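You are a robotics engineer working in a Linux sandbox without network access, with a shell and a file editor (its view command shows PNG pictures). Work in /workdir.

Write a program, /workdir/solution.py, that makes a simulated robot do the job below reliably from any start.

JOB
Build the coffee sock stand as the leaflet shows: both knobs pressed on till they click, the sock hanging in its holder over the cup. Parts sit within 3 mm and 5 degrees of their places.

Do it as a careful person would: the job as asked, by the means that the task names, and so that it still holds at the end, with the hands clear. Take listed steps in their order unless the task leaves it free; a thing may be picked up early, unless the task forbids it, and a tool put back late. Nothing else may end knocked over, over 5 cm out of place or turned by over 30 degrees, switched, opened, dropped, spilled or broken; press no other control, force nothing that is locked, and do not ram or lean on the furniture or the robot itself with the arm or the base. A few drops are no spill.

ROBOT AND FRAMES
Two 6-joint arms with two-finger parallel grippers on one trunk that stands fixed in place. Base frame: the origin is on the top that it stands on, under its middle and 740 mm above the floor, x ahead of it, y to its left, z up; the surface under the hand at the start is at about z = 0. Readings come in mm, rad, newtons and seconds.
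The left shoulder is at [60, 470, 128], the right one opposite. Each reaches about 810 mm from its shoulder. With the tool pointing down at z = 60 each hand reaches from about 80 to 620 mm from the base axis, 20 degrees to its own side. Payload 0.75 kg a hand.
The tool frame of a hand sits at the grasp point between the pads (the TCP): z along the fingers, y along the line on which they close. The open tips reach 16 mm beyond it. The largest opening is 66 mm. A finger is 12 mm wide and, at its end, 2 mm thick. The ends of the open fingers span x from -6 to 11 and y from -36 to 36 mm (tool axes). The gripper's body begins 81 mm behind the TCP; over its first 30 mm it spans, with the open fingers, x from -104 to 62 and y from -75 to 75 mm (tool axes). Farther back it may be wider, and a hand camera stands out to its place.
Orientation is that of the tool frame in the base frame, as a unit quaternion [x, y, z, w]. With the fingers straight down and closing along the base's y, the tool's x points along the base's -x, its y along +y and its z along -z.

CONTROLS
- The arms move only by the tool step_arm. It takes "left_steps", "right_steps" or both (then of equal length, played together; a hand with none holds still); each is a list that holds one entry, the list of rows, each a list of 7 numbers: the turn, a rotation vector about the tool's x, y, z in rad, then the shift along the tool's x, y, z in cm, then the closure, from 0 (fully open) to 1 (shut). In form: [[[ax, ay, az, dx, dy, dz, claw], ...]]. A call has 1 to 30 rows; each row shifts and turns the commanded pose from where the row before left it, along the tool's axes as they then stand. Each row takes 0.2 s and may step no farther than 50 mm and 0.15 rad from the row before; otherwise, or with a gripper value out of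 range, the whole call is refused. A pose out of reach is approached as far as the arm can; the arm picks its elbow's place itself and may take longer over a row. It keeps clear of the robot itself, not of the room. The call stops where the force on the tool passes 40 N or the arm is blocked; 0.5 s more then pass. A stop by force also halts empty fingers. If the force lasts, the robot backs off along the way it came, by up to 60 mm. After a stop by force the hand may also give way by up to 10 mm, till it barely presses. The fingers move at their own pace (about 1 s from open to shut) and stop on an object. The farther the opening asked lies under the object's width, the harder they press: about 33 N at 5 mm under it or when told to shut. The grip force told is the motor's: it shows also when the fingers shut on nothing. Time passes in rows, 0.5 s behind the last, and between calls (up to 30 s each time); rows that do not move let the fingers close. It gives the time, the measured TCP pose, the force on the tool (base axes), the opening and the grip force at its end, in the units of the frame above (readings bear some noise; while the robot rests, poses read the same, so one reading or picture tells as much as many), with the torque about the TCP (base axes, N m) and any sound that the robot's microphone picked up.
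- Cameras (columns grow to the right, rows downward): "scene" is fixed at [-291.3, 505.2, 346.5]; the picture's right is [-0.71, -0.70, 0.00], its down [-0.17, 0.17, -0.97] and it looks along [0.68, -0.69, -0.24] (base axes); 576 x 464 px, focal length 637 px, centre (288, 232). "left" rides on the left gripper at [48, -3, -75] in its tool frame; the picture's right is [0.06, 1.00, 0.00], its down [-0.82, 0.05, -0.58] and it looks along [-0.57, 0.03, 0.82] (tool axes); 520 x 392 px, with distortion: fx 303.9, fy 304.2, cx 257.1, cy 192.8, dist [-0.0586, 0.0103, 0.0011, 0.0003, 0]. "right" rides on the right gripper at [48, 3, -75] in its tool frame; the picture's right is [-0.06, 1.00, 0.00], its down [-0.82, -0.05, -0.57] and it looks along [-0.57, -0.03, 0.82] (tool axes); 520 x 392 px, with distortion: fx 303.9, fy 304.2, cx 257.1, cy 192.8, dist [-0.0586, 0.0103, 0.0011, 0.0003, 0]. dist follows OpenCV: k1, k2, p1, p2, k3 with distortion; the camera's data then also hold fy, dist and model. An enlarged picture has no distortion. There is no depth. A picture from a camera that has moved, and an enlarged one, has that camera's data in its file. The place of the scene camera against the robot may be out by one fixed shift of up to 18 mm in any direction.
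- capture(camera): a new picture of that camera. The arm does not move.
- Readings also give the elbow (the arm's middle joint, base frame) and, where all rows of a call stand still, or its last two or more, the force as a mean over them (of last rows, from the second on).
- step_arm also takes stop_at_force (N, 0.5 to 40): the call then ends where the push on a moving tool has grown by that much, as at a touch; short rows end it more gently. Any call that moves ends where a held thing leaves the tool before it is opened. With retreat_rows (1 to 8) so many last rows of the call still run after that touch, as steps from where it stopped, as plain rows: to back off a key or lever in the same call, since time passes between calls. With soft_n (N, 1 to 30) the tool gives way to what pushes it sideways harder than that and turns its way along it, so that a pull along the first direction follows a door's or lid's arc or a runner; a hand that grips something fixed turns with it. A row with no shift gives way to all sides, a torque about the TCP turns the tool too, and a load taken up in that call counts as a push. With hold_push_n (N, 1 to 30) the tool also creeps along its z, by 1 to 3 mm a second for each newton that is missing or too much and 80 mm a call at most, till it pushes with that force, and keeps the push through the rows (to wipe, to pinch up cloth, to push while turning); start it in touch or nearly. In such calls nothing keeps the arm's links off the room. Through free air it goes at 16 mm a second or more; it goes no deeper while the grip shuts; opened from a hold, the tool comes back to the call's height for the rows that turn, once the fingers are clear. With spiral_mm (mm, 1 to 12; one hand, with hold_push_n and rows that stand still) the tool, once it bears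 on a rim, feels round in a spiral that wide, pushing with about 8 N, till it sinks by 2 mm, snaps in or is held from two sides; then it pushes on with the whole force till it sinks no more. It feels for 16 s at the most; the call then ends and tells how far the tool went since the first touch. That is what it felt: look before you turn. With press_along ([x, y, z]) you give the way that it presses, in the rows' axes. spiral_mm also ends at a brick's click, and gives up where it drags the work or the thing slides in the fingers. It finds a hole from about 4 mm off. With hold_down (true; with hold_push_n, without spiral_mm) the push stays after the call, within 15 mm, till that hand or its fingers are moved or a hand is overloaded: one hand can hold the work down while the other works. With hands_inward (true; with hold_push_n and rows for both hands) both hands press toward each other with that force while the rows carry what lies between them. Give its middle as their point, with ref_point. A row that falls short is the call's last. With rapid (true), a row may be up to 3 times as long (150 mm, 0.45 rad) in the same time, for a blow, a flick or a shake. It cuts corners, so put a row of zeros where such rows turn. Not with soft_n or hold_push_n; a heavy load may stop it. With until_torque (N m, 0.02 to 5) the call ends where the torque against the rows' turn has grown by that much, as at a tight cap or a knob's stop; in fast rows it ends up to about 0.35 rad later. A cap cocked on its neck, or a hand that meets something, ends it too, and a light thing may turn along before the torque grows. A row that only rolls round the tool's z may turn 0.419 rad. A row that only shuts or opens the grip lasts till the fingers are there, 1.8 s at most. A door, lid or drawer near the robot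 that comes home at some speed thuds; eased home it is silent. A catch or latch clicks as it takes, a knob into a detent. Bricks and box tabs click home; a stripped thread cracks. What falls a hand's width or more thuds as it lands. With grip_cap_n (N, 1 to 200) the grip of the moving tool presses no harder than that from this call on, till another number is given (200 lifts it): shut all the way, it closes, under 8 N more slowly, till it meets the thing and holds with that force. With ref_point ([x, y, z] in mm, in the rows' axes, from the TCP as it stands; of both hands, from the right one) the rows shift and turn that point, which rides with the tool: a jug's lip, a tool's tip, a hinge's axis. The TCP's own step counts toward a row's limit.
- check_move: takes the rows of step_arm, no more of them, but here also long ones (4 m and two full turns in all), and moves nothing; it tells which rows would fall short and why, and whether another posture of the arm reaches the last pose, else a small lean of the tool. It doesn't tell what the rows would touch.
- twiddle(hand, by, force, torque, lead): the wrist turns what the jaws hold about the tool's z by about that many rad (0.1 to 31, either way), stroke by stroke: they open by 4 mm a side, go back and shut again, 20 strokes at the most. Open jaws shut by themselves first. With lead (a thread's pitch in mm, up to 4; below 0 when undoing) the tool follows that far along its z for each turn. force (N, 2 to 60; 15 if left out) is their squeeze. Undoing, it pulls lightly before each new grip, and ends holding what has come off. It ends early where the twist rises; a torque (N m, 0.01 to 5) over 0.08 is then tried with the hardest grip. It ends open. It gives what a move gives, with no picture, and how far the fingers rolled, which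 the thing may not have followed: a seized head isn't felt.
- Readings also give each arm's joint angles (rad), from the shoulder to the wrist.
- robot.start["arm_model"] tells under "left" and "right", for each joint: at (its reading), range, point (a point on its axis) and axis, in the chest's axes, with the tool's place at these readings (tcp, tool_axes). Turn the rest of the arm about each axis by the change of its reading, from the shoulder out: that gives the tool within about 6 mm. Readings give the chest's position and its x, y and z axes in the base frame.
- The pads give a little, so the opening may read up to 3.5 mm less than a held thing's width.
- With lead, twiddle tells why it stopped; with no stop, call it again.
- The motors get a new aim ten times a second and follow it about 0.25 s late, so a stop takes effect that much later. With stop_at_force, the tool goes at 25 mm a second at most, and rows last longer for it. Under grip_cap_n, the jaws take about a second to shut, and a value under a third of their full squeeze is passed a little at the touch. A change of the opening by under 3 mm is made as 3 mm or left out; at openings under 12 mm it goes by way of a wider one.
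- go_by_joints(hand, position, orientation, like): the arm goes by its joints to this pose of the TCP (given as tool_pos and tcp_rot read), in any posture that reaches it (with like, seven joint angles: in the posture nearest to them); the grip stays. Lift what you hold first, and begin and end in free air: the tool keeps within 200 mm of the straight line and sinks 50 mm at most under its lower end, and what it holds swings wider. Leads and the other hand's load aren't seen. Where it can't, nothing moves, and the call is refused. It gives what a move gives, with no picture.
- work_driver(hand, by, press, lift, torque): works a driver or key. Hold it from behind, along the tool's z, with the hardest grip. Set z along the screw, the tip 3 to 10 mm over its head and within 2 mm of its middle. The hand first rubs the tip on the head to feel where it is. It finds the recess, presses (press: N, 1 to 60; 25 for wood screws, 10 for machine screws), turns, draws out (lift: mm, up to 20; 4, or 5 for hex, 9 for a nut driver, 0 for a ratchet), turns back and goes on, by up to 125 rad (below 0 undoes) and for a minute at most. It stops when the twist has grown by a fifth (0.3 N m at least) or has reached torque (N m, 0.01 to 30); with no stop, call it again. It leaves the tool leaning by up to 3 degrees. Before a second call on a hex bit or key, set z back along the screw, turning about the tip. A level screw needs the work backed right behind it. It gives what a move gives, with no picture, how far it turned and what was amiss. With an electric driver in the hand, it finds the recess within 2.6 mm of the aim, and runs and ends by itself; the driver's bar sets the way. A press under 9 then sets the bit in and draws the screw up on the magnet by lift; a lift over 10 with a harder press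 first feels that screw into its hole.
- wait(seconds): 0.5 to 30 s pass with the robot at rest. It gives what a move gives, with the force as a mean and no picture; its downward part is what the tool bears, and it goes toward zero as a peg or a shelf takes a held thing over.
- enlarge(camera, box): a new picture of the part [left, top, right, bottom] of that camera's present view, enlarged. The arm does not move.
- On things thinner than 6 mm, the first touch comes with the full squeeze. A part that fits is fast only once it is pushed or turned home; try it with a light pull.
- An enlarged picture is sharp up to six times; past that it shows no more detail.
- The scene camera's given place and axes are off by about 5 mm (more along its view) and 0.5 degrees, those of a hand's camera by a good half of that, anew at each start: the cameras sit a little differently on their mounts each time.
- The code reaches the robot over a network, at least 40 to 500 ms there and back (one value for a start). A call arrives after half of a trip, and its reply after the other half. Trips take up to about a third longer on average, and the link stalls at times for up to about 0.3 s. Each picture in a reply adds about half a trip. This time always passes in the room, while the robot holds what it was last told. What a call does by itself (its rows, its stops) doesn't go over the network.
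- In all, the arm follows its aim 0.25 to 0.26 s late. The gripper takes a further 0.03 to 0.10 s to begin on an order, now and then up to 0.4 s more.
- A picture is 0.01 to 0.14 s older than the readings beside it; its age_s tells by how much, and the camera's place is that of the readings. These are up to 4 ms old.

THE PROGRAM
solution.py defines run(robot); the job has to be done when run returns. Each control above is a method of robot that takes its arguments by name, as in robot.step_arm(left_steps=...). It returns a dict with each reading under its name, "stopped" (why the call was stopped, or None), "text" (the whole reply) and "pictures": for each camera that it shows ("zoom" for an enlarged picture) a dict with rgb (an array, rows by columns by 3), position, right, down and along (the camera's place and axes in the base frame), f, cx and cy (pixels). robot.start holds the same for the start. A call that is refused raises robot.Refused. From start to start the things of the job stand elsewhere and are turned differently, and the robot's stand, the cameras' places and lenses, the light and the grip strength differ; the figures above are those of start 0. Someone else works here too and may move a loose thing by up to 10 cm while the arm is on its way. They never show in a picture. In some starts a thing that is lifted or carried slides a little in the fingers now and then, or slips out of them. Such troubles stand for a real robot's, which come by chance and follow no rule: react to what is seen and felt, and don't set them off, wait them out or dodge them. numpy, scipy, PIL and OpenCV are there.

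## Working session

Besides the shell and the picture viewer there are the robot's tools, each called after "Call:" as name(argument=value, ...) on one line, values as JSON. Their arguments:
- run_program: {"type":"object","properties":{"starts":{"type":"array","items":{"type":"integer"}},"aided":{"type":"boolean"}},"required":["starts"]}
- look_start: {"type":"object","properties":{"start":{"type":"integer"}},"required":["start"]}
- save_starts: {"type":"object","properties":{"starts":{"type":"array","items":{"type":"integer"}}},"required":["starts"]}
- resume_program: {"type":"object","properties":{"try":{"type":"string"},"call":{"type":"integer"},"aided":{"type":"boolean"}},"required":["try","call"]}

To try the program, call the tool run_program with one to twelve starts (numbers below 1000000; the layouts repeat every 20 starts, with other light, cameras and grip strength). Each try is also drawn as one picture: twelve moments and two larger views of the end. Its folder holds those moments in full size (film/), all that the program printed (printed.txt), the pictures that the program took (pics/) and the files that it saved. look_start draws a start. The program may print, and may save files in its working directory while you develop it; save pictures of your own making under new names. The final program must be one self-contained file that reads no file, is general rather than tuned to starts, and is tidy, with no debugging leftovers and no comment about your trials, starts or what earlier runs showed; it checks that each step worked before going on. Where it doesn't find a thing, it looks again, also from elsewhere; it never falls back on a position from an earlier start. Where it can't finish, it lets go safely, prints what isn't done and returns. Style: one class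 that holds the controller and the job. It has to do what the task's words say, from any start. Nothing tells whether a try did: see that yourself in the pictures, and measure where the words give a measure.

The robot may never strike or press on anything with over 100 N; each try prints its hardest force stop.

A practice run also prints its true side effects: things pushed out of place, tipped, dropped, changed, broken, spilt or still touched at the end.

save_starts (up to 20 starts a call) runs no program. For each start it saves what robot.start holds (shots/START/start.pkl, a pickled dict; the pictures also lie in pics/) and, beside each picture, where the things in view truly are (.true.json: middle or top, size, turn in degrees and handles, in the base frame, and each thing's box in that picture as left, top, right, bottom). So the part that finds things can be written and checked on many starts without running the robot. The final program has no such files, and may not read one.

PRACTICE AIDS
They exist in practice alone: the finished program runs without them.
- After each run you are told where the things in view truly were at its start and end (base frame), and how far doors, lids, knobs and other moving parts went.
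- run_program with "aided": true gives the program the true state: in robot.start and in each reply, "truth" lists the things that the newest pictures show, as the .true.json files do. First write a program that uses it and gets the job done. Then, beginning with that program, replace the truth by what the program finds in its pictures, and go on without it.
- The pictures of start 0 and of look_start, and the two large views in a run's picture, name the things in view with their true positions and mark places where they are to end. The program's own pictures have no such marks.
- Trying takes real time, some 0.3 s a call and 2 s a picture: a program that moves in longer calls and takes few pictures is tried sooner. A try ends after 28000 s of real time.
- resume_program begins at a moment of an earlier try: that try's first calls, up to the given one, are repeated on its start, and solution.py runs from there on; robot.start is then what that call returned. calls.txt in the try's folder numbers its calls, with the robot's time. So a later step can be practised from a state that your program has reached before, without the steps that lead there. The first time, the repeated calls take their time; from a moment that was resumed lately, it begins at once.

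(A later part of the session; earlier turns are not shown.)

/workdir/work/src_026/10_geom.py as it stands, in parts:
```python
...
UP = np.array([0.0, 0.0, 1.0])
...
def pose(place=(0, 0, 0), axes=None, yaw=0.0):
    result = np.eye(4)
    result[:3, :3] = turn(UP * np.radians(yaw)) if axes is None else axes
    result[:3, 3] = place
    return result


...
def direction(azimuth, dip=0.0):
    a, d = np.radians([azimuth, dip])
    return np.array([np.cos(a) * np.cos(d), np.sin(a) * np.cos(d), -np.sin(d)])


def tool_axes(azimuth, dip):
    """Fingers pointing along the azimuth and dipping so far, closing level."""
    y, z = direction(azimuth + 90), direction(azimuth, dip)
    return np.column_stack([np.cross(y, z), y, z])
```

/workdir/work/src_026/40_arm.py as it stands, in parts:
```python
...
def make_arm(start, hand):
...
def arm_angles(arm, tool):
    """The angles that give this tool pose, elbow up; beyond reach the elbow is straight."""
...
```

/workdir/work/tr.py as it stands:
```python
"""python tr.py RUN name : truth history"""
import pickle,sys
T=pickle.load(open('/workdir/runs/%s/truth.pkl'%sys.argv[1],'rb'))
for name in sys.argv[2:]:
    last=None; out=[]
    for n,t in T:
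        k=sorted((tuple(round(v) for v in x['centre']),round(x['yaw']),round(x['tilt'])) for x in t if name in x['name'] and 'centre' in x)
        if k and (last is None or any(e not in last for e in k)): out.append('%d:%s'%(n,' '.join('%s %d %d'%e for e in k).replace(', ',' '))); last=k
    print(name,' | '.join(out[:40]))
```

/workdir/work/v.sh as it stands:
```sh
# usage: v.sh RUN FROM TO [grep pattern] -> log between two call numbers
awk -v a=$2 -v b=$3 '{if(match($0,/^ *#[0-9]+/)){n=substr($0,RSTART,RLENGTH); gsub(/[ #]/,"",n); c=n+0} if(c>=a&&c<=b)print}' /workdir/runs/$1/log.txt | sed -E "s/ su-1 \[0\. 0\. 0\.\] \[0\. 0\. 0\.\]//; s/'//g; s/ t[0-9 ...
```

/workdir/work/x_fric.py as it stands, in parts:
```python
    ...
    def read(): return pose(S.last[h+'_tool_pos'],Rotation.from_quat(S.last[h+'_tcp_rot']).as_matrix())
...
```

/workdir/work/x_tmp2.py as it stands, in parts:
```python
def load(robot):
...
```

```bash
cd /workdir/runs/028_start116; grep -E "PIC|press" log.txt | cut -c1-130 | head -20; python -c "
import cv2,numpy as np
a=[cv2.imread('x%d.png'%i) for i in (1,2,3)]
cv2.imwrite('/tmp/a.png',np.hstack(a))"
```

```text
PIC 1 (306.4 -41.4 263.7) y-119.7 t146.0 (311.9 -32.4 218.6) y-87.0 t0.6
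PIC 2 (306.4 -41.6 258.9) y-120.1 t146.8 (311.9 -32.4 218.6) y-87.0 t0.6
  #423 t700 r 3 press [306.1 -42.1 257.3] lag [-3 25  6  4  9 -3] F [ 0 -1  7] w 14.0   
  #424 t701 r 3 press [306.1 -42.2 245.2] lag [-3 11 10  3  3 -3] F [0 2 3] w 13.6   
  #425 t703 r 3 press [305.5 -43.7 238.8] lag [-3 11  8  5  3 -2] F [0 1 2] w 13.6   
  #426 t704 r 3 press [305.1 -44.5 236.1] lag [-3 19  4  4  9 -2] F [-1  0  4] w 13.6   
  #427 t706 r 3 press [305.3 -46.  235.4] lag [ 0 33  0  3 13 -1] F [-1 -2 10] w 13.6   
  #428 t707 r 3 press [304.8 -44.8 235.6] lag [ 0 42  3  1 14  0] F [-4 -7 11] w 13.6   
  #429 t709 r 3 press [305.2 -44.1 236.3] lag [ 0 49 11  0 11 -3] F [-3 -6 14] w 13.6   
  #430 t710 r 3 press [305.1 -44.4 236.2] lag [ 1 59 11  0 16 -3] F [-5 -7 18] w 13.6   
  #431 t712 r 3 press [304.5 -45.2 235. ] lag [ 1 68 12 -1 14 -4] F [-4 -8 20] w 13.6   
  #432 t713 r 3 press [304.4 -44.9 235.4] lag [-1 79 14  2 14 -7] F [ -6 -11  21] w 13.6   
  #433 t715 r 3 press [304.4 -45.1 235.7] lag [-1 91 13  3 17 -9] F [ -6 -12  26] w 13.6   
PIC 3 (304.4 -45.1 235.7) y-120.4 t154.0 (311.9 -32.4 218.6) y-87.0 t0.6
```

View /tmp/a.png

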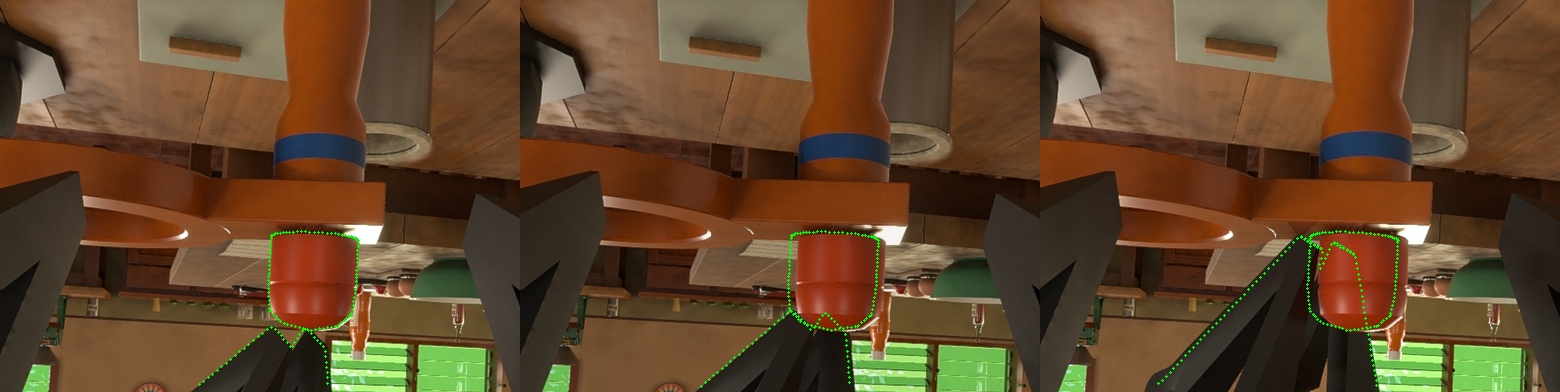

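```bash
cd /workdir/work; cat src/10* src/20* src/25* src/30* src/40* > /tmp/lib.py; python - <<'E'
exec(open('/tmp/lib.py').read())
import pickle
st=pickle.load(open('/workdir/shots/0/start.pkl','rb')); a=make_arm(st,'left'); print(a.upper,a.fore,a.hand,a.low,a.high)
for r in (480,510,531,545):
    top=a.shoulder*[1,1,0]+r*direction(-60)+244*UP
    print(r,[(dip,[round(arm_angles(a,pose(top+h*UP,tool_axes(-60,dip))@pose((0,0,-16)))[2],2) for h in (0,20)]) for dip in (90,85,80,75,70,65)])
E
n=$(grep -m1 -B60 "left the tool" ../runs/027_start126/log.txt | grep -oE "#[0-9]+" | tail -1 | tr -d '#'); W=140 sh v.sh 027_start126 $((n-8)) $((n+1)); grep -E "PLAN knob|TROUBLE|SAVED" ../runs/027_start126/log.txt | cut -c1-150 | sed -n 9,24p
```

```text
305.9139453187481 299.9810379059756 199.72288301635746 [-2.95475878 -3.09052551  0.2        -2.95367375  0.3        -2.955027  ] [ 2.95390122 -0.25365551  2.81152623  2.95498625  2.09827812  2.953633  ]
480 [(90, [np.float64(0.55), np.float64(0.38)]), (85, [np.float64(0.71), np.float64(0.59)]), (80, [np.float64(0.86), np.float64(0.75)]), (75, [np.float64(0.98), np.float64(0.89)]), (70, [np.float64(1.1), np.float64(1.02)]), (65, [np.float64(1.21), np.float64(1.13)])]
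510 [(90, [np.float64(0.0), np.float64(0.0)]), (85, [np.float64(0.42), np.float64(0.17)]), (80, [np.float64(0.64), np.float64(0.5)]), (75, [np.float64(0.8), np.float64(0.69)]), (70, [np.float64(0.94), np.float64(0.85)]), (65, [np.float64(1.06), np.float64(0.98)])]
531 [(90, [np.float64(0.0), np.float64(0.0)]), (85, [np.float64(0.0), np.float64(0.0)]), (80, [np.float64(0.42), np.float64(0.15)]), (75, [np.float64(0.64), np.float64(0.5)]), (70, [np.float64(0.81), np.float64(0.7)]), (65, [np.float64(0.95), np.float64(0.86)])]
545 [(90, [np.float64(0.0), np.float64(0.0)]), (85, [np.float64(0.0), np.float64(0.0)]), (80, [np.float64(0.13), np.float64(0.0)]), (75, [np.float64(0.5), np.float64(0.32)]), (70, [np.float64(0.7), np.float64(0.58)]), (65, [np.float64(0.86), np.float64(0.77)])]
 #413 r 4 sink [311.8 -47.3 265.1] lag [-2 9 -7 8 6 0] F [1 1 3] w 13.4 
 #414 r 4 sink [312. -46.9 261.9] lag [-2 16 -7 8 4 -2] F [-1 -2 0] w 13.4 
 #415 r 4 sink [312.4 -46.4 259.5] lag [-2 22 -7 8 4 -2] F [-3 -6 3] w 13.6 
 #416 r 3 press [311.7 -46.8 259.2] lag [-2 30 0 6 9 -2] F [-5 -7 6] w 13.9 
 #417 r 3 press [311.1 -46.7 259.1] lag [-3 37 2 3 15 -2] F [-1 0 13] w 14.1 
 #418 r 3 press [310.4 -48.2 258.4] lag [-5 45 4 5 13 -4] F [-4 -5 13] w 14.1 
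 #419 r 3 press [310. -48.9 258.1] lag [-6 56 2 5 15 -5] F [-6 -7 13] w 14.1 [(heard, snap)] 
 #420 r 3 relax [309.8 -48.8 258.1] lag [-2 9 2 2 3 -2] F [-1 0 8] w 14.1 
 #421 r 5 glide [309.4 -49.8 275.7] lag [0 0 0 0 0 0] F [2 4 4] w 12.8 STOP stopped in row 3 (right hand): the held thing left the tool
TROUBLE the right arm was stopped: stopped in row 3 (right hand): the held thing left the tool install>press_home>glide>steer>send>send
 #422 l 3 relax [213.5 306. 330.6] lag [17 -2 0 -7 3 18] F [-1 2 -2] w 43.8 
PLAN knob left cost 4.4 az 15 dip 60 [-1.1 -1.2  1.9  0.7  0.8 -1.9] az -63 dip 60 [-1.1 -1.   0.9  0.   1.1 -0. ] 1.1s
TROUBLE the right arm was stopped: stopped in row 3 (right hand): the held thing left the tool install>press_home>glide>steer>send>send
=== SAVED 5 call 425
=== SAVED 6 call 453
PLAN knob left cost 4.2 az 75 dip 60 [-1.2 -1.1  1.8  0.3  1.3 -2.6] az -78 dip 60 [-1.4 -1.1  1.   0.   1.1 -0. ] 0.5s
TROUBLE the knob did not click install>press_home
=== SAVED 6 call 551
PLAN knob right cost 3.5 az -150 dip 75 [ 1.2 -1.6  2.4  0.2  1.  -2.6] az 87 dip 75 [ 1.3 -1.4  1.4  0.1  1.3 -0.3] 1.1s
TROUBLE the right hand has met something install>bring>seat_load>line_up>settle
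=== SAVED 6 call 711
TROUBLE the knob does not go into its place install>bring>seat_load
=== SAVED 6 call 839
TROUBLE the knob does not go into its place install>bring>seat_load
=== SAVED 6 call 985
TROUBLE the knob does not go into its place install>bring>seat_load
=== SAVED 6 call 1136
```

```bash
cd /workdir/work; W=135 sh v.sh 027_start126 500 551 "knob|press|glide" | sed -E 's/lag \[[^]]*\] //' | head -40; python tr.py 027_start126 knob | tr '|' '\n' | awk -F: '$1>500 && $1<600' | head; W=135 sh v.sh 027_start126 575 612 "knob|sink" | sed -E 's/lag \[[^]]*\] //'
```

```text
#502 R knob ok s0.89 n66 sl4 su1 [0.2 -0. 0. ] [-2.1 1.2 0. ] -> (168.2 -70.7 233.5) y-152.3 t0.4 T(165 -72 247 -40 3)
MISFIT knob {beside: 0.5, over: 17.3, lean: 0.4, spin: 0.0} [-0.4 0.3 17.3]
#509 R knob FAIL s0.43 n32 sl5 -> (169.3 -78.5 218.5) y-152.0 t0.9 T(167 -79 235 -21 49)
#509 R knob ok s0.50 n37 sl6 su22 [13.9 -3.4 -1.9] [1.9 3.1 3.9] -> (169.9 -76.9 221.3) y-153.1 t4.6 T(167 -79 235 -21 49)
MISFIT knob {beside: 6.0, over: 5.1, lean: 4.6, spin: 0.0} [1.3 -5.9 5.1]
MISFIT knob {beside: 6.0, over: 5.1, lean: 4.6, spin: 0.0} [1.3 -5.9 5.1]
 #512 l 8 glide [157.8 -54. 278. ] F [-1 1 -5] w 44.0 
#514 R knob FAIL s0.23 n23 sl8 -> (168.6 -71.1 219.7) y-152.6 t0.0
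#514 R knob FAIL s0.23 n23 sl8 -> (168.6 -71.1 219.7) y-152.6 t0.0
#514 R knob FAIL s0.40 n39 sl20 -> (168.6 -71.1 219.7) y-152.6 t0.0
MISFIT knob {beside: 0.2, over: 3.5, lean: 0.0, spin: 0.0} [-0.2 0. 3.5]
#520 R knob FAIL s0.48 n48 sl9 su63 [14.2 2.5 -0.3] [4.8 -4.5 3.8] -> (168.6 -71.1 219.7) y-152.6 t0.0
#520 R knob FAIL s0.49 n49 sl10 su59 [14.4 2.3 -0.8] [4.8 -4.4 3.9] -> (168.6 -71.1 219.7) y-152.6 t0.0
#520 R knob ok s0.55 n36 sl21 su15 [2.3 -5.8 2. ] [-5.7 -1.8 -12.3] -> (161.6 -76.4 216.1) y-153.1 t2.6
 #521 r 5 glide [159.2 -79.4 268.3] F [2 9 5] w 13.2 
 #525 r 3 press [159.3 -82.3 256.8] F [0 2 4] w 13.2 
 #526 r 3 press [159.5 -83.1 253.3] F [-1 -1 0] w 13.2 
 #527 r 3 press [159.9 -83.3 251.2] F [0 1 2] w 13.2 
 #528 r 3 press [159.8 -83.7 248.3] F [0 1 3] w 13.2 
 #529 r 3 press [159. -83.4 243.3] F [1 -1 1] w 13.2 
 #530 r 3 press [158.9 -83.9 240.1] F [0 1 4] w 13.2 
 #531 r 3 press [158. -84.2 234.1] F [-3 -7 -3] w 13.2 
 #532 r 3 press [157.9 -84.6 234.1] F [-2 -6 2] w 13.2 
 #533 r 3 press [158.3 -84.6 234.3] F [-3 -8 6] w 13.2 
 #534 r 3 press [159.1 -84.7 233.6] F [-3 -7 8] w 13.2 
 #535 r 3 press [159.4 -83.8 233.7] F [-3 -9 11] w 13.2 
 #537 r 5 glide [158.8 -84.6 265. ] F [-2 -9 -6] w 13.2 
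#541 R knob FAIL s0.31 n36 sl8 -> (161.6 -76.5 216.1) y-153.1 t2.6
#541 R knob FAIL s0.29 n33 sl9 -> (161.6 -76.5 216.1) y-153.1 t2.6
#541 R knob FAIL s0.30 n35 sl21 -> (161.6 -76.5 216.1) y-153.1 t2.6
#547 L knob FAIL s0.33 n35 sl8 -> (161.6 -76.4 216.1) y-153.1 t2.6
#547 L knob FAIL s0.36 n42 sl9 -> (161.6 -76.4 216.1) y-153.1 t2.6
#547 L knob FAIL s0.36 n43 sl21 -> (161.6 -76.4 216.1) y-153.1 t2.6
TROUBLE the knob did not click install>press_home
SPOT knob False score 0.00 0.1s
SPOT knob False score 0.00 0.1s
SPOT knob False score 0.00 0.0s
#590 R knob ok s0.71 n69 sl121 su0 [0.2 -1.1 -0.8] [-1.4 2.4 -2.3] -> (86.0 -316.8 4.5) y1.0 t0.1 T(84 -318 14 -93 180)
SPOT knob True score 0.40 0.7s
#593 R knob ok s0.82 n84 sl13 su3 [2.1 -0.4 6.9] [2.6 -2.4 3.9] -> (84.1 -316.1 0.2) y0.3 t0.1 T(84 -318 14 -93 180)
MISFIT knob {beside: 259.3, over: -216.1, lean: 0.1, spin: 0.0} [-84.8 -245.1 -216.1]
MISFIT knob {beside: 259.3, over: -216.1, lean: 0.1, spin: 0.0} [-84.8 -245.1 -216.1]
PLAN knob right cost 3.5 az -150 dip 75 [1.2 -1.6 2.4 0.2 1. -2.6] az 87 dip 75 [1.3 -1.4 1.4 0.1 1.3 -0.3] 1.1s
#597 R knob ok s0.78 n79 sl8 su4 [-1. -0.7 -0.8] [1.7 -3.8 2.7] -> (85.2 -318.6 0.5) y0.7 t0.1 T(84 -318 14 -93 180)
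#599 R knob ok s0.76 n74 sl5 su3 [-1.6 -0.9 3.2] [1.2 -0.4 2.4] -> (85.2 -318.8 0.7) y1.0 t0.1 T(84 -318 14 -93 180)
#606 R knob ok s0.77 n64 sl6 su3 [-4.8 4. 0.1] [0.6 -0.3 3.6] -> (86.4 -318.9 33.9) y1.0 t1.1 T(85 -318 46 -92 180)
#610 R knob ok s0.91 n72 sl4 su2 [1.1 -2.1 0.1] [-0.7 -0.2 1.9] -> (167.5 -70.7 254.9) y162.6 t0.6 T(162 -72 266 65 178)
```

```bash
cd /workdir/work; grep SAVED ../runs/027_start129/log.txt | awk '{printf "%s:%s ",$3,$5}'; echo; W=150 sh v.sh 027_start129 345 405 "holder|post|sink|SPOT" | sed -E 's/lag \[[^]]*\] //' | cut -c1-140
```

```text
0:6 0:38 0:54 0:95 1:99 2:150 3:211 3:256 3:312 4:365 4:423 4:508 4:586 4:664 4:742 4:820 4:898 4:976 4:1054 
 #354 l 4 sink [258.4 -52.1 97.8] F [-1 3 1] w 4.1 
 #355 l 4 sink [257.5 -52.3 92.2] F [0 4 0] w 4.1 
#368 R holder ok s0.94 n416 sl14 su3 [-0. -0.4 -0.3] [-2.3 4.8 -0. ] -> (308.9 -316.0 19.7) y100.8 t0.2 T(306 -313 26 -80 0)
MISFIT holder {beside: 260.0, over: -183.3, lean: 0.2, spin: 85.4} [-12.2 -195.6 -183.5 160.6 -302.9 -183.3]
MISFIT holder {beside: 260.0, over: -183.3, lean: 0.2, spin: 85.4} [-12.2 -195.6 -183.5 160.6 -302.9 -183.3]
PLAN holder right cost 0.2 az -44 dip 75 [0.7 -1.5 2.2 -0.4 0.8 1.7] az 50 dip 75 [1.1 -1.3 1.3 -0.1 1.3 0.2] 0.2s
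#372 R holder ok s0.85 n322 sl8 su2 [0.2 -0.1 -0.2] [-0.3 1.1 -1.7] -> (308.8 -315.7 19.3) y100.8 t0.2 T(306 -313 26 -80 0)
#374 R holder ok s0.86 n319 sl4 su1 [0.1 -0.4 -0.1] [1. 0.3 -0.2] -> (308.9 -315.6 19.3) y100.8 t0.3 T(306 -313 26 -80 0)
#381 R holder ok s0.71 n174 sl8 su1 [0.3 1.1 0.3] [-1.4 1.1 -0.2] -> (307.7 -313.4 46.6) y101.2 t1.3 T(306 -312 54 -79 0)
#384 R holder ok s0.87 n214 sl3 su3 [1. 0.3 0.2] [0.6 0.3 -0.2] -> (231.9 -68.4 257.1) y-164.7 t0.5 T(230 -65 262 15 1)
#388 L post ok s0.84 n197 sl10 su4 [3. 1.6 0.1] [1.7 -1.7 -6.5] -> (307.8 -46.7 28.4) y-59.9 t0.8 T(307 -45 121 -150 0)
#388 L post ok s0.86 n178 sl7 su2 [-1.5 -0.2 -0. ] [1.2 0.7 4.3] -> (163.4 -86.6 28.5) y-59.5 t0.3 T(162 -84 121 -153 0)
#389 R post ok s0.47 n22 sl10 su7 [1.2 1.6 -0.1] [0.4 0.1 -0.2] -> (307.3 -46.2 28.2) y-60.6 t1.8 T(307 -45 121 -150 0)
#391 R holder ok s0.89 n240 sl3 su1 [0.8 0.1 0.2] [0.2 0.3 -0.3] -> (239.0 -69.4 241.5) y-164.3 t0.7 T(238 -66 248 15 1)
#392 L post ok s0.85 n201 sl4 su2 [1.2 0.6 0. ] [2.6 -3.2 -4.3] -> (307.3 -46.2 28.2) y-60.2 t1.9 T(307 -45 121 -150 0)
#392 L post ok s0.87 n186 sl4 su1 [-1.3 -0.2 -0.1] [0.3 1.5 3.1] -> (164.1 -87.3 29.3) y-59.5 t0.4 T(162 -84 121 -153 0)
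#392 L holder ok s0.66 n242 sl5 su4 [0. -1. 0.5] [-0.3 -2.2 0.1] -> (238.9 -69.8 241.9) y-164.3 t0.8 T(238 -66 248 15 1)
#395 L post ok s0.76 n129 sl9 su8 [-2.4 -0.4 0.2] [1.3 -2.4 4.4] -> (307.4 -46.3 28.2) y-59.2 t1.0 T(307 -45 121 -150 0)
#395 L post ok s0.86 n223 sl6 su7 [-0.1 0.9 -0. ] [1.7 -0.7 0.1] -> (163.7 -87.0 28.6) y-59.1 t0.3 T(162 -84 121 -153 0)
#395 L holder FAIL s0.48 n114 sl4 su38 [2.1 -0.5 -1.4] [0.5 3.9 -0.1] -> (238.7 -70.0 240.7) y-164.1 t0.7 T(238 -67 248 15 1)
#395 L holder ok s0.49 n115 sl6 su6 [2.1 -0.5 -1.4] [0.6 4. -0.1] -> (238.7 -67.1 240.4) y-165.6 t2.7 T(238 -67 248 15 1)
#404 L holder FAIL s0.37 n135 sl5 -> (235.4 -69.3 230.4) y-164.6 t1.5 T(234 -68 238 16 1)
#404 L holder FAIL s0.37 n134 sl6 -> (235.4 -69.3 230.4) y-164.6 t1.5 T(234 -68 238 16 1)
#404 L holder FAIL s0.37 n136 sl20 -> (235.4 -69.3 230.4) y-164.6 t1.5 T(234 -68 238 16 1)
MISFIT holder {beside: 0.9, over: 27.1, lean: 1.5, spin: 0.1} [-144.7 -40.8 26.9 144.4 39.1 27.1]
 #405 r 4 sink [268. -95.8 242. ] F [-2 -4 -1] w 14.4 
```

```bash
cd /workdir/work; W=150 sh v.sh 027_start129 405 432 "holder|post|sink|SPOT" | sed -E 's/lag \[[^]]*\] //' | cut -c1-140;  W=135 sh v.sh 027_start126 484 509 | sed -E 's/lag \[[^]]*\] //'; cd ../runs; python -c "
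import cv2,numpy as np
a=[cv2.imread(f) for f in ['027_start129/m392_l_holder.jpg','027_start129/m395_l_holder.jpg','027_start126/m502_r_knob.jpg','027_start126/m509_r_knob.jpg','027_start126/m593_r_knob.jpg','027_start126/m597_r_knob.jpg']]
cv2.imwrite('/tmp/a.png',np.vstack([np.hstack(a[0:2]),np.hstack(a[2:4]),np.hstack(a[4:6])]))"
```

```text
 #405 r 4 sink [268. -95.8 242. ] F [-2 -4 -1] w 14.4 
 #406 r 4 sink [267.4 -93.9 236.8] F [-1 0 3] w 14.5 
 #407 r 4 sink [267.7 -93.4 236. ] F [0 0 4] w 14.5 
#408 L holder FAIL s0.39 n147 sl5 -> (235.0 -66.2 221.2) y-164.5 t1.4 T(234 -65 230 16 5)
#408 L holder FAIL s0.39 n148 sl7 -> (235.0 -66.2 221.2) y-164.5 t1.4 T(234 -65 230 16 5)
#408 L holder FAIL s0.34 n148 sl20 -> (235.0 -66.2 221.2) y-164.5 t1.4 T(234 -65 230 16 5)
MISFIT holder {beside: 2.3, over: 19.2, lean: 1.4, spin: 0.1} [-145.1 -37.9 19.2 143.9 42.3 16.4]
MISFIT holder {beside: 2.3, over: 19.2, lean: 1.4, spin: 0.1} [-145.1 -37.9 19.2 143.9 42.3 16.4]
MISFIT holder {beside: 3.3, over: 12.2, lean: 1.8, spin: 0.3} [-141.7 -38.2 8.4 147.6 41. 12.2]
 #410 r 4 sink [270.4 -94.1 227.9] F [0 -2 16] w 14.8 
 #411 r 4 sink [271.6 -92.7 218.8] F [-2 -5 11] w 12.8 
 #412 r 4 sink [271.8 -92.5 217.5] F [-3 -6 12] w 12.7 
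 #413 r 4 sink [271.9 -92.3 214.4] F [0 -2 14] w 11.8 
#414 L holder FAIL s0.19 n61 sl6 -> (240.0 -64.9 198.1) y-165.4 t0.7 T(239 -66 227 15 9)
#414 L holder FAIL s0.17 n56 sl7 -> (240.0 -64.9 198.1) y-165.4 t0.7 T(239 -66 227 15 9)
#414 L holder FAIL s0.21 n79 sl20 -> (240.0 -64.9 198.1) y-165.4 t0.7 T(239 -66 227 15 9)
#418 L post FAIL s0.76 n105 sl4 su46 [-0.4 1.1 0.3] [0.2 0.6 2.3] -> (307.2 -46.2 28.3) y-57.5 t0.9 T(309 -45 121 -154 1)
#418 L post ok s0.76 n105 sl6 su4 [-0.4 1.2 0.3] [0.3 0.7 2.5] -> (308.2 -46.6 28.3) y-57.3 t1.2 T(309 -45 121 -154 1)
#418 L post ok s0.74 n150 sl3 su7 [-1. 1.6 0.2] [0.3 0.3 1.1] -> (163.8 -87.2 28.5) y-59.6 t0.3 T(164 -83 121 -153 1)
#419 L holder FAIL s0.30 n100 sl8 -> (235.6 -68.5 203.4) y-164.5 t0.0 T(239 -66 227 16 9)
#419 L holder FAIL s0.30 n100 sl8 -> (235.6 -68.5 203.4) y-164.5 t0.0 T(239 -66 227 16 9)
#419 L holder FAIL s0.30 n99 sl20 -> (235.6 -68.5 203.4) y-164.5 t0.0 T(239 -66 227 16 9)
MISFIT holder {beside: 1.1, over: 0.0, lean: 0.0, spin: 0.0} [-145.5 -39.3 0. 143.6 40.7 0. ]
#427 R holder FAIL s0.80 n366 sl9 su86 [4.7 8.6 0.6] [3.6 -1. 16.9] -> (235.6 -68.5 203.4) y-164.5 t0.0 T(239 -66 227 16 9)
#427 R holder FAIL s0.80 n368 sl11 su83 [4.7 8.6 0.6] [3.7 -1. 16.9] -> (235.6 -68.5 203.4) y-164.5 t0.0 T(239 -66 227 16 9)
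#427 R holder FAIL s0.80 n366 sl21 su59 [4.7 8.6 0.6] [3.7 -1. 16.9] -> (235.6 -68.5 203.4) y-164.5 t0.0 T(239 -66 227 16 9)
#431 R holder FAIL s0.11 n52 sl122 -> (163.4 156.2 12.0) y0.0 t0.0
SPOT holder False score 0.17 13.3s
 #485 r 25 travel [242.7 -124.8 273.3] F [-6 -4 -4] w 65.8 
#486 R post ok s0.92 n104 sl9 su1 [0.6 0.6 0. ] [1.3 -1. 2.7] -> (168.5 -71.0 29.3) y-33.4 t0.0 T(166 -72 121 -127 0)
#486 R holder ok s0.87 n256 sl3 su3 [0. -0.3 0.3] [-1.7 1.4 -0.6] -> (242.2 -55.2 205.1) y-167.8 t0.3 T(240 -56 211 12 0)
#486 R knob ok s0.81 n64 sl3 su6 [0.4 0. -0.1] [-1.8 0.1 0.1] -> (168.6 -71.8 234.3) y-152.0 t2.1 T(166 -73 248 -40 1)
 #487 l 3 settle [169.2 -67.1 257.1] F [2 -12 4] w 24.2 
 #488 l 2 settle [167.9 -67.4 257.1] F [2 -12 3] w 24.2 
 #489 l 2 settle [167.9 -67.4 257. ] F [1 -11 3] w 24.2 
 #490 l 2 settle [166.5 -66.8 256.2] F [2 -11 4] w 24.2 
 #491 l 2 settle [168.6 -67.1 257.2] F [1 -8 1] w 24.2 
 #492 l 3 settle [166. -68.1 257.5] F [2 -12 3] w 24.2 
 #493 l 2 settle [166.4 -66.5 256. ] F [1 -6 0] w 24.2 
 #494 l 2 settle [166.6 -66.5 256. ] F [0 2 -4] w 24.2 
 #495 l 2 settle [165.6 -68.2 256.9] F [-1 0 -3] w 24.2 
 #496 l 2 settle [166.9 -66.4 256. ] F [0 2 -5] w 24.2 
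#497 R knob ok s0.91 n70 sl5 su1 [1.1 0.7 0.1] [-2.8 1.5 0.5] -> (168.2 -69.6 232.7) y-152.2 t0.4 T(165 -71 246 -40 3)
 #498 l 2 settle [167. -67.9 257.5] F [1 -5 0] w 24.2 
 #499 l 2 settle [165.2 -67.5 257. ] F [0 -2 -3] w 24.2 
 #500 l 2 settle [166.5 -66.7 256.7] F [0 1 -4] w 24.2 
 #501 l 2 settle [166.7 -67.6 257.2] F [0 -1 -2] w 24.2 
#502 R knob ok s0.89 n66 sl4 su1 [0.2 -0. 0. ] [-2.1 1.2 0. ] -> (168.2 -70.7 233.5) y-152.3 t0.4 T(165 -72 247 -40 3)
MISFIT knob {beside: 0.5, over: 17.3, lean: 0.4, spin: 0.0} [-0.4 0.3 17.3]
 #503 l 4 sink [166.5 -69.3 258.5] F [-1 3 0] w 24.2 
 #504 l 4 sink [165.3 -69.8 258.6] F [0 0 2] w 24.2 
 #505 l 4 sink [165.6 -71.5 254. ] F [-2 8 0] w 24.2 
 #506 l 4 sink [166. -73.3 254.8] F [-2 11 3] w 24.2 
 #507 l 4 sink [167.2 -74.6 248.7] F [-1 6 5] w 24.2 
 #508 l 4 sink [167.4 -75.9 242.6] F [-1 5 3] w 24.2 
#509 R knob FAIL s0.43 n32 sl5 -> (169.3 -78.5 218.5) y-152.0 t0.9 T(167 -79 235 -21 49)
#509 R knob ok s0.50 n37 sl6 su22 [13.9 -3.4 -1.9] [1.9 3.1 3.9] -> (169.9 -76.9 221.3) y-153.1 t4.6 T(167 -79 235 -21 49)
MISFIT knob {beside: 6.0, over: 5.1, lean: 4.6, spin: 0.0} [1.3 -5.9 5.1]
MISFIT knob {beside: 6.0, over: 5.1, lean: 4.6, spin: 0.0} [1.3 -5.9 5.1]
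```

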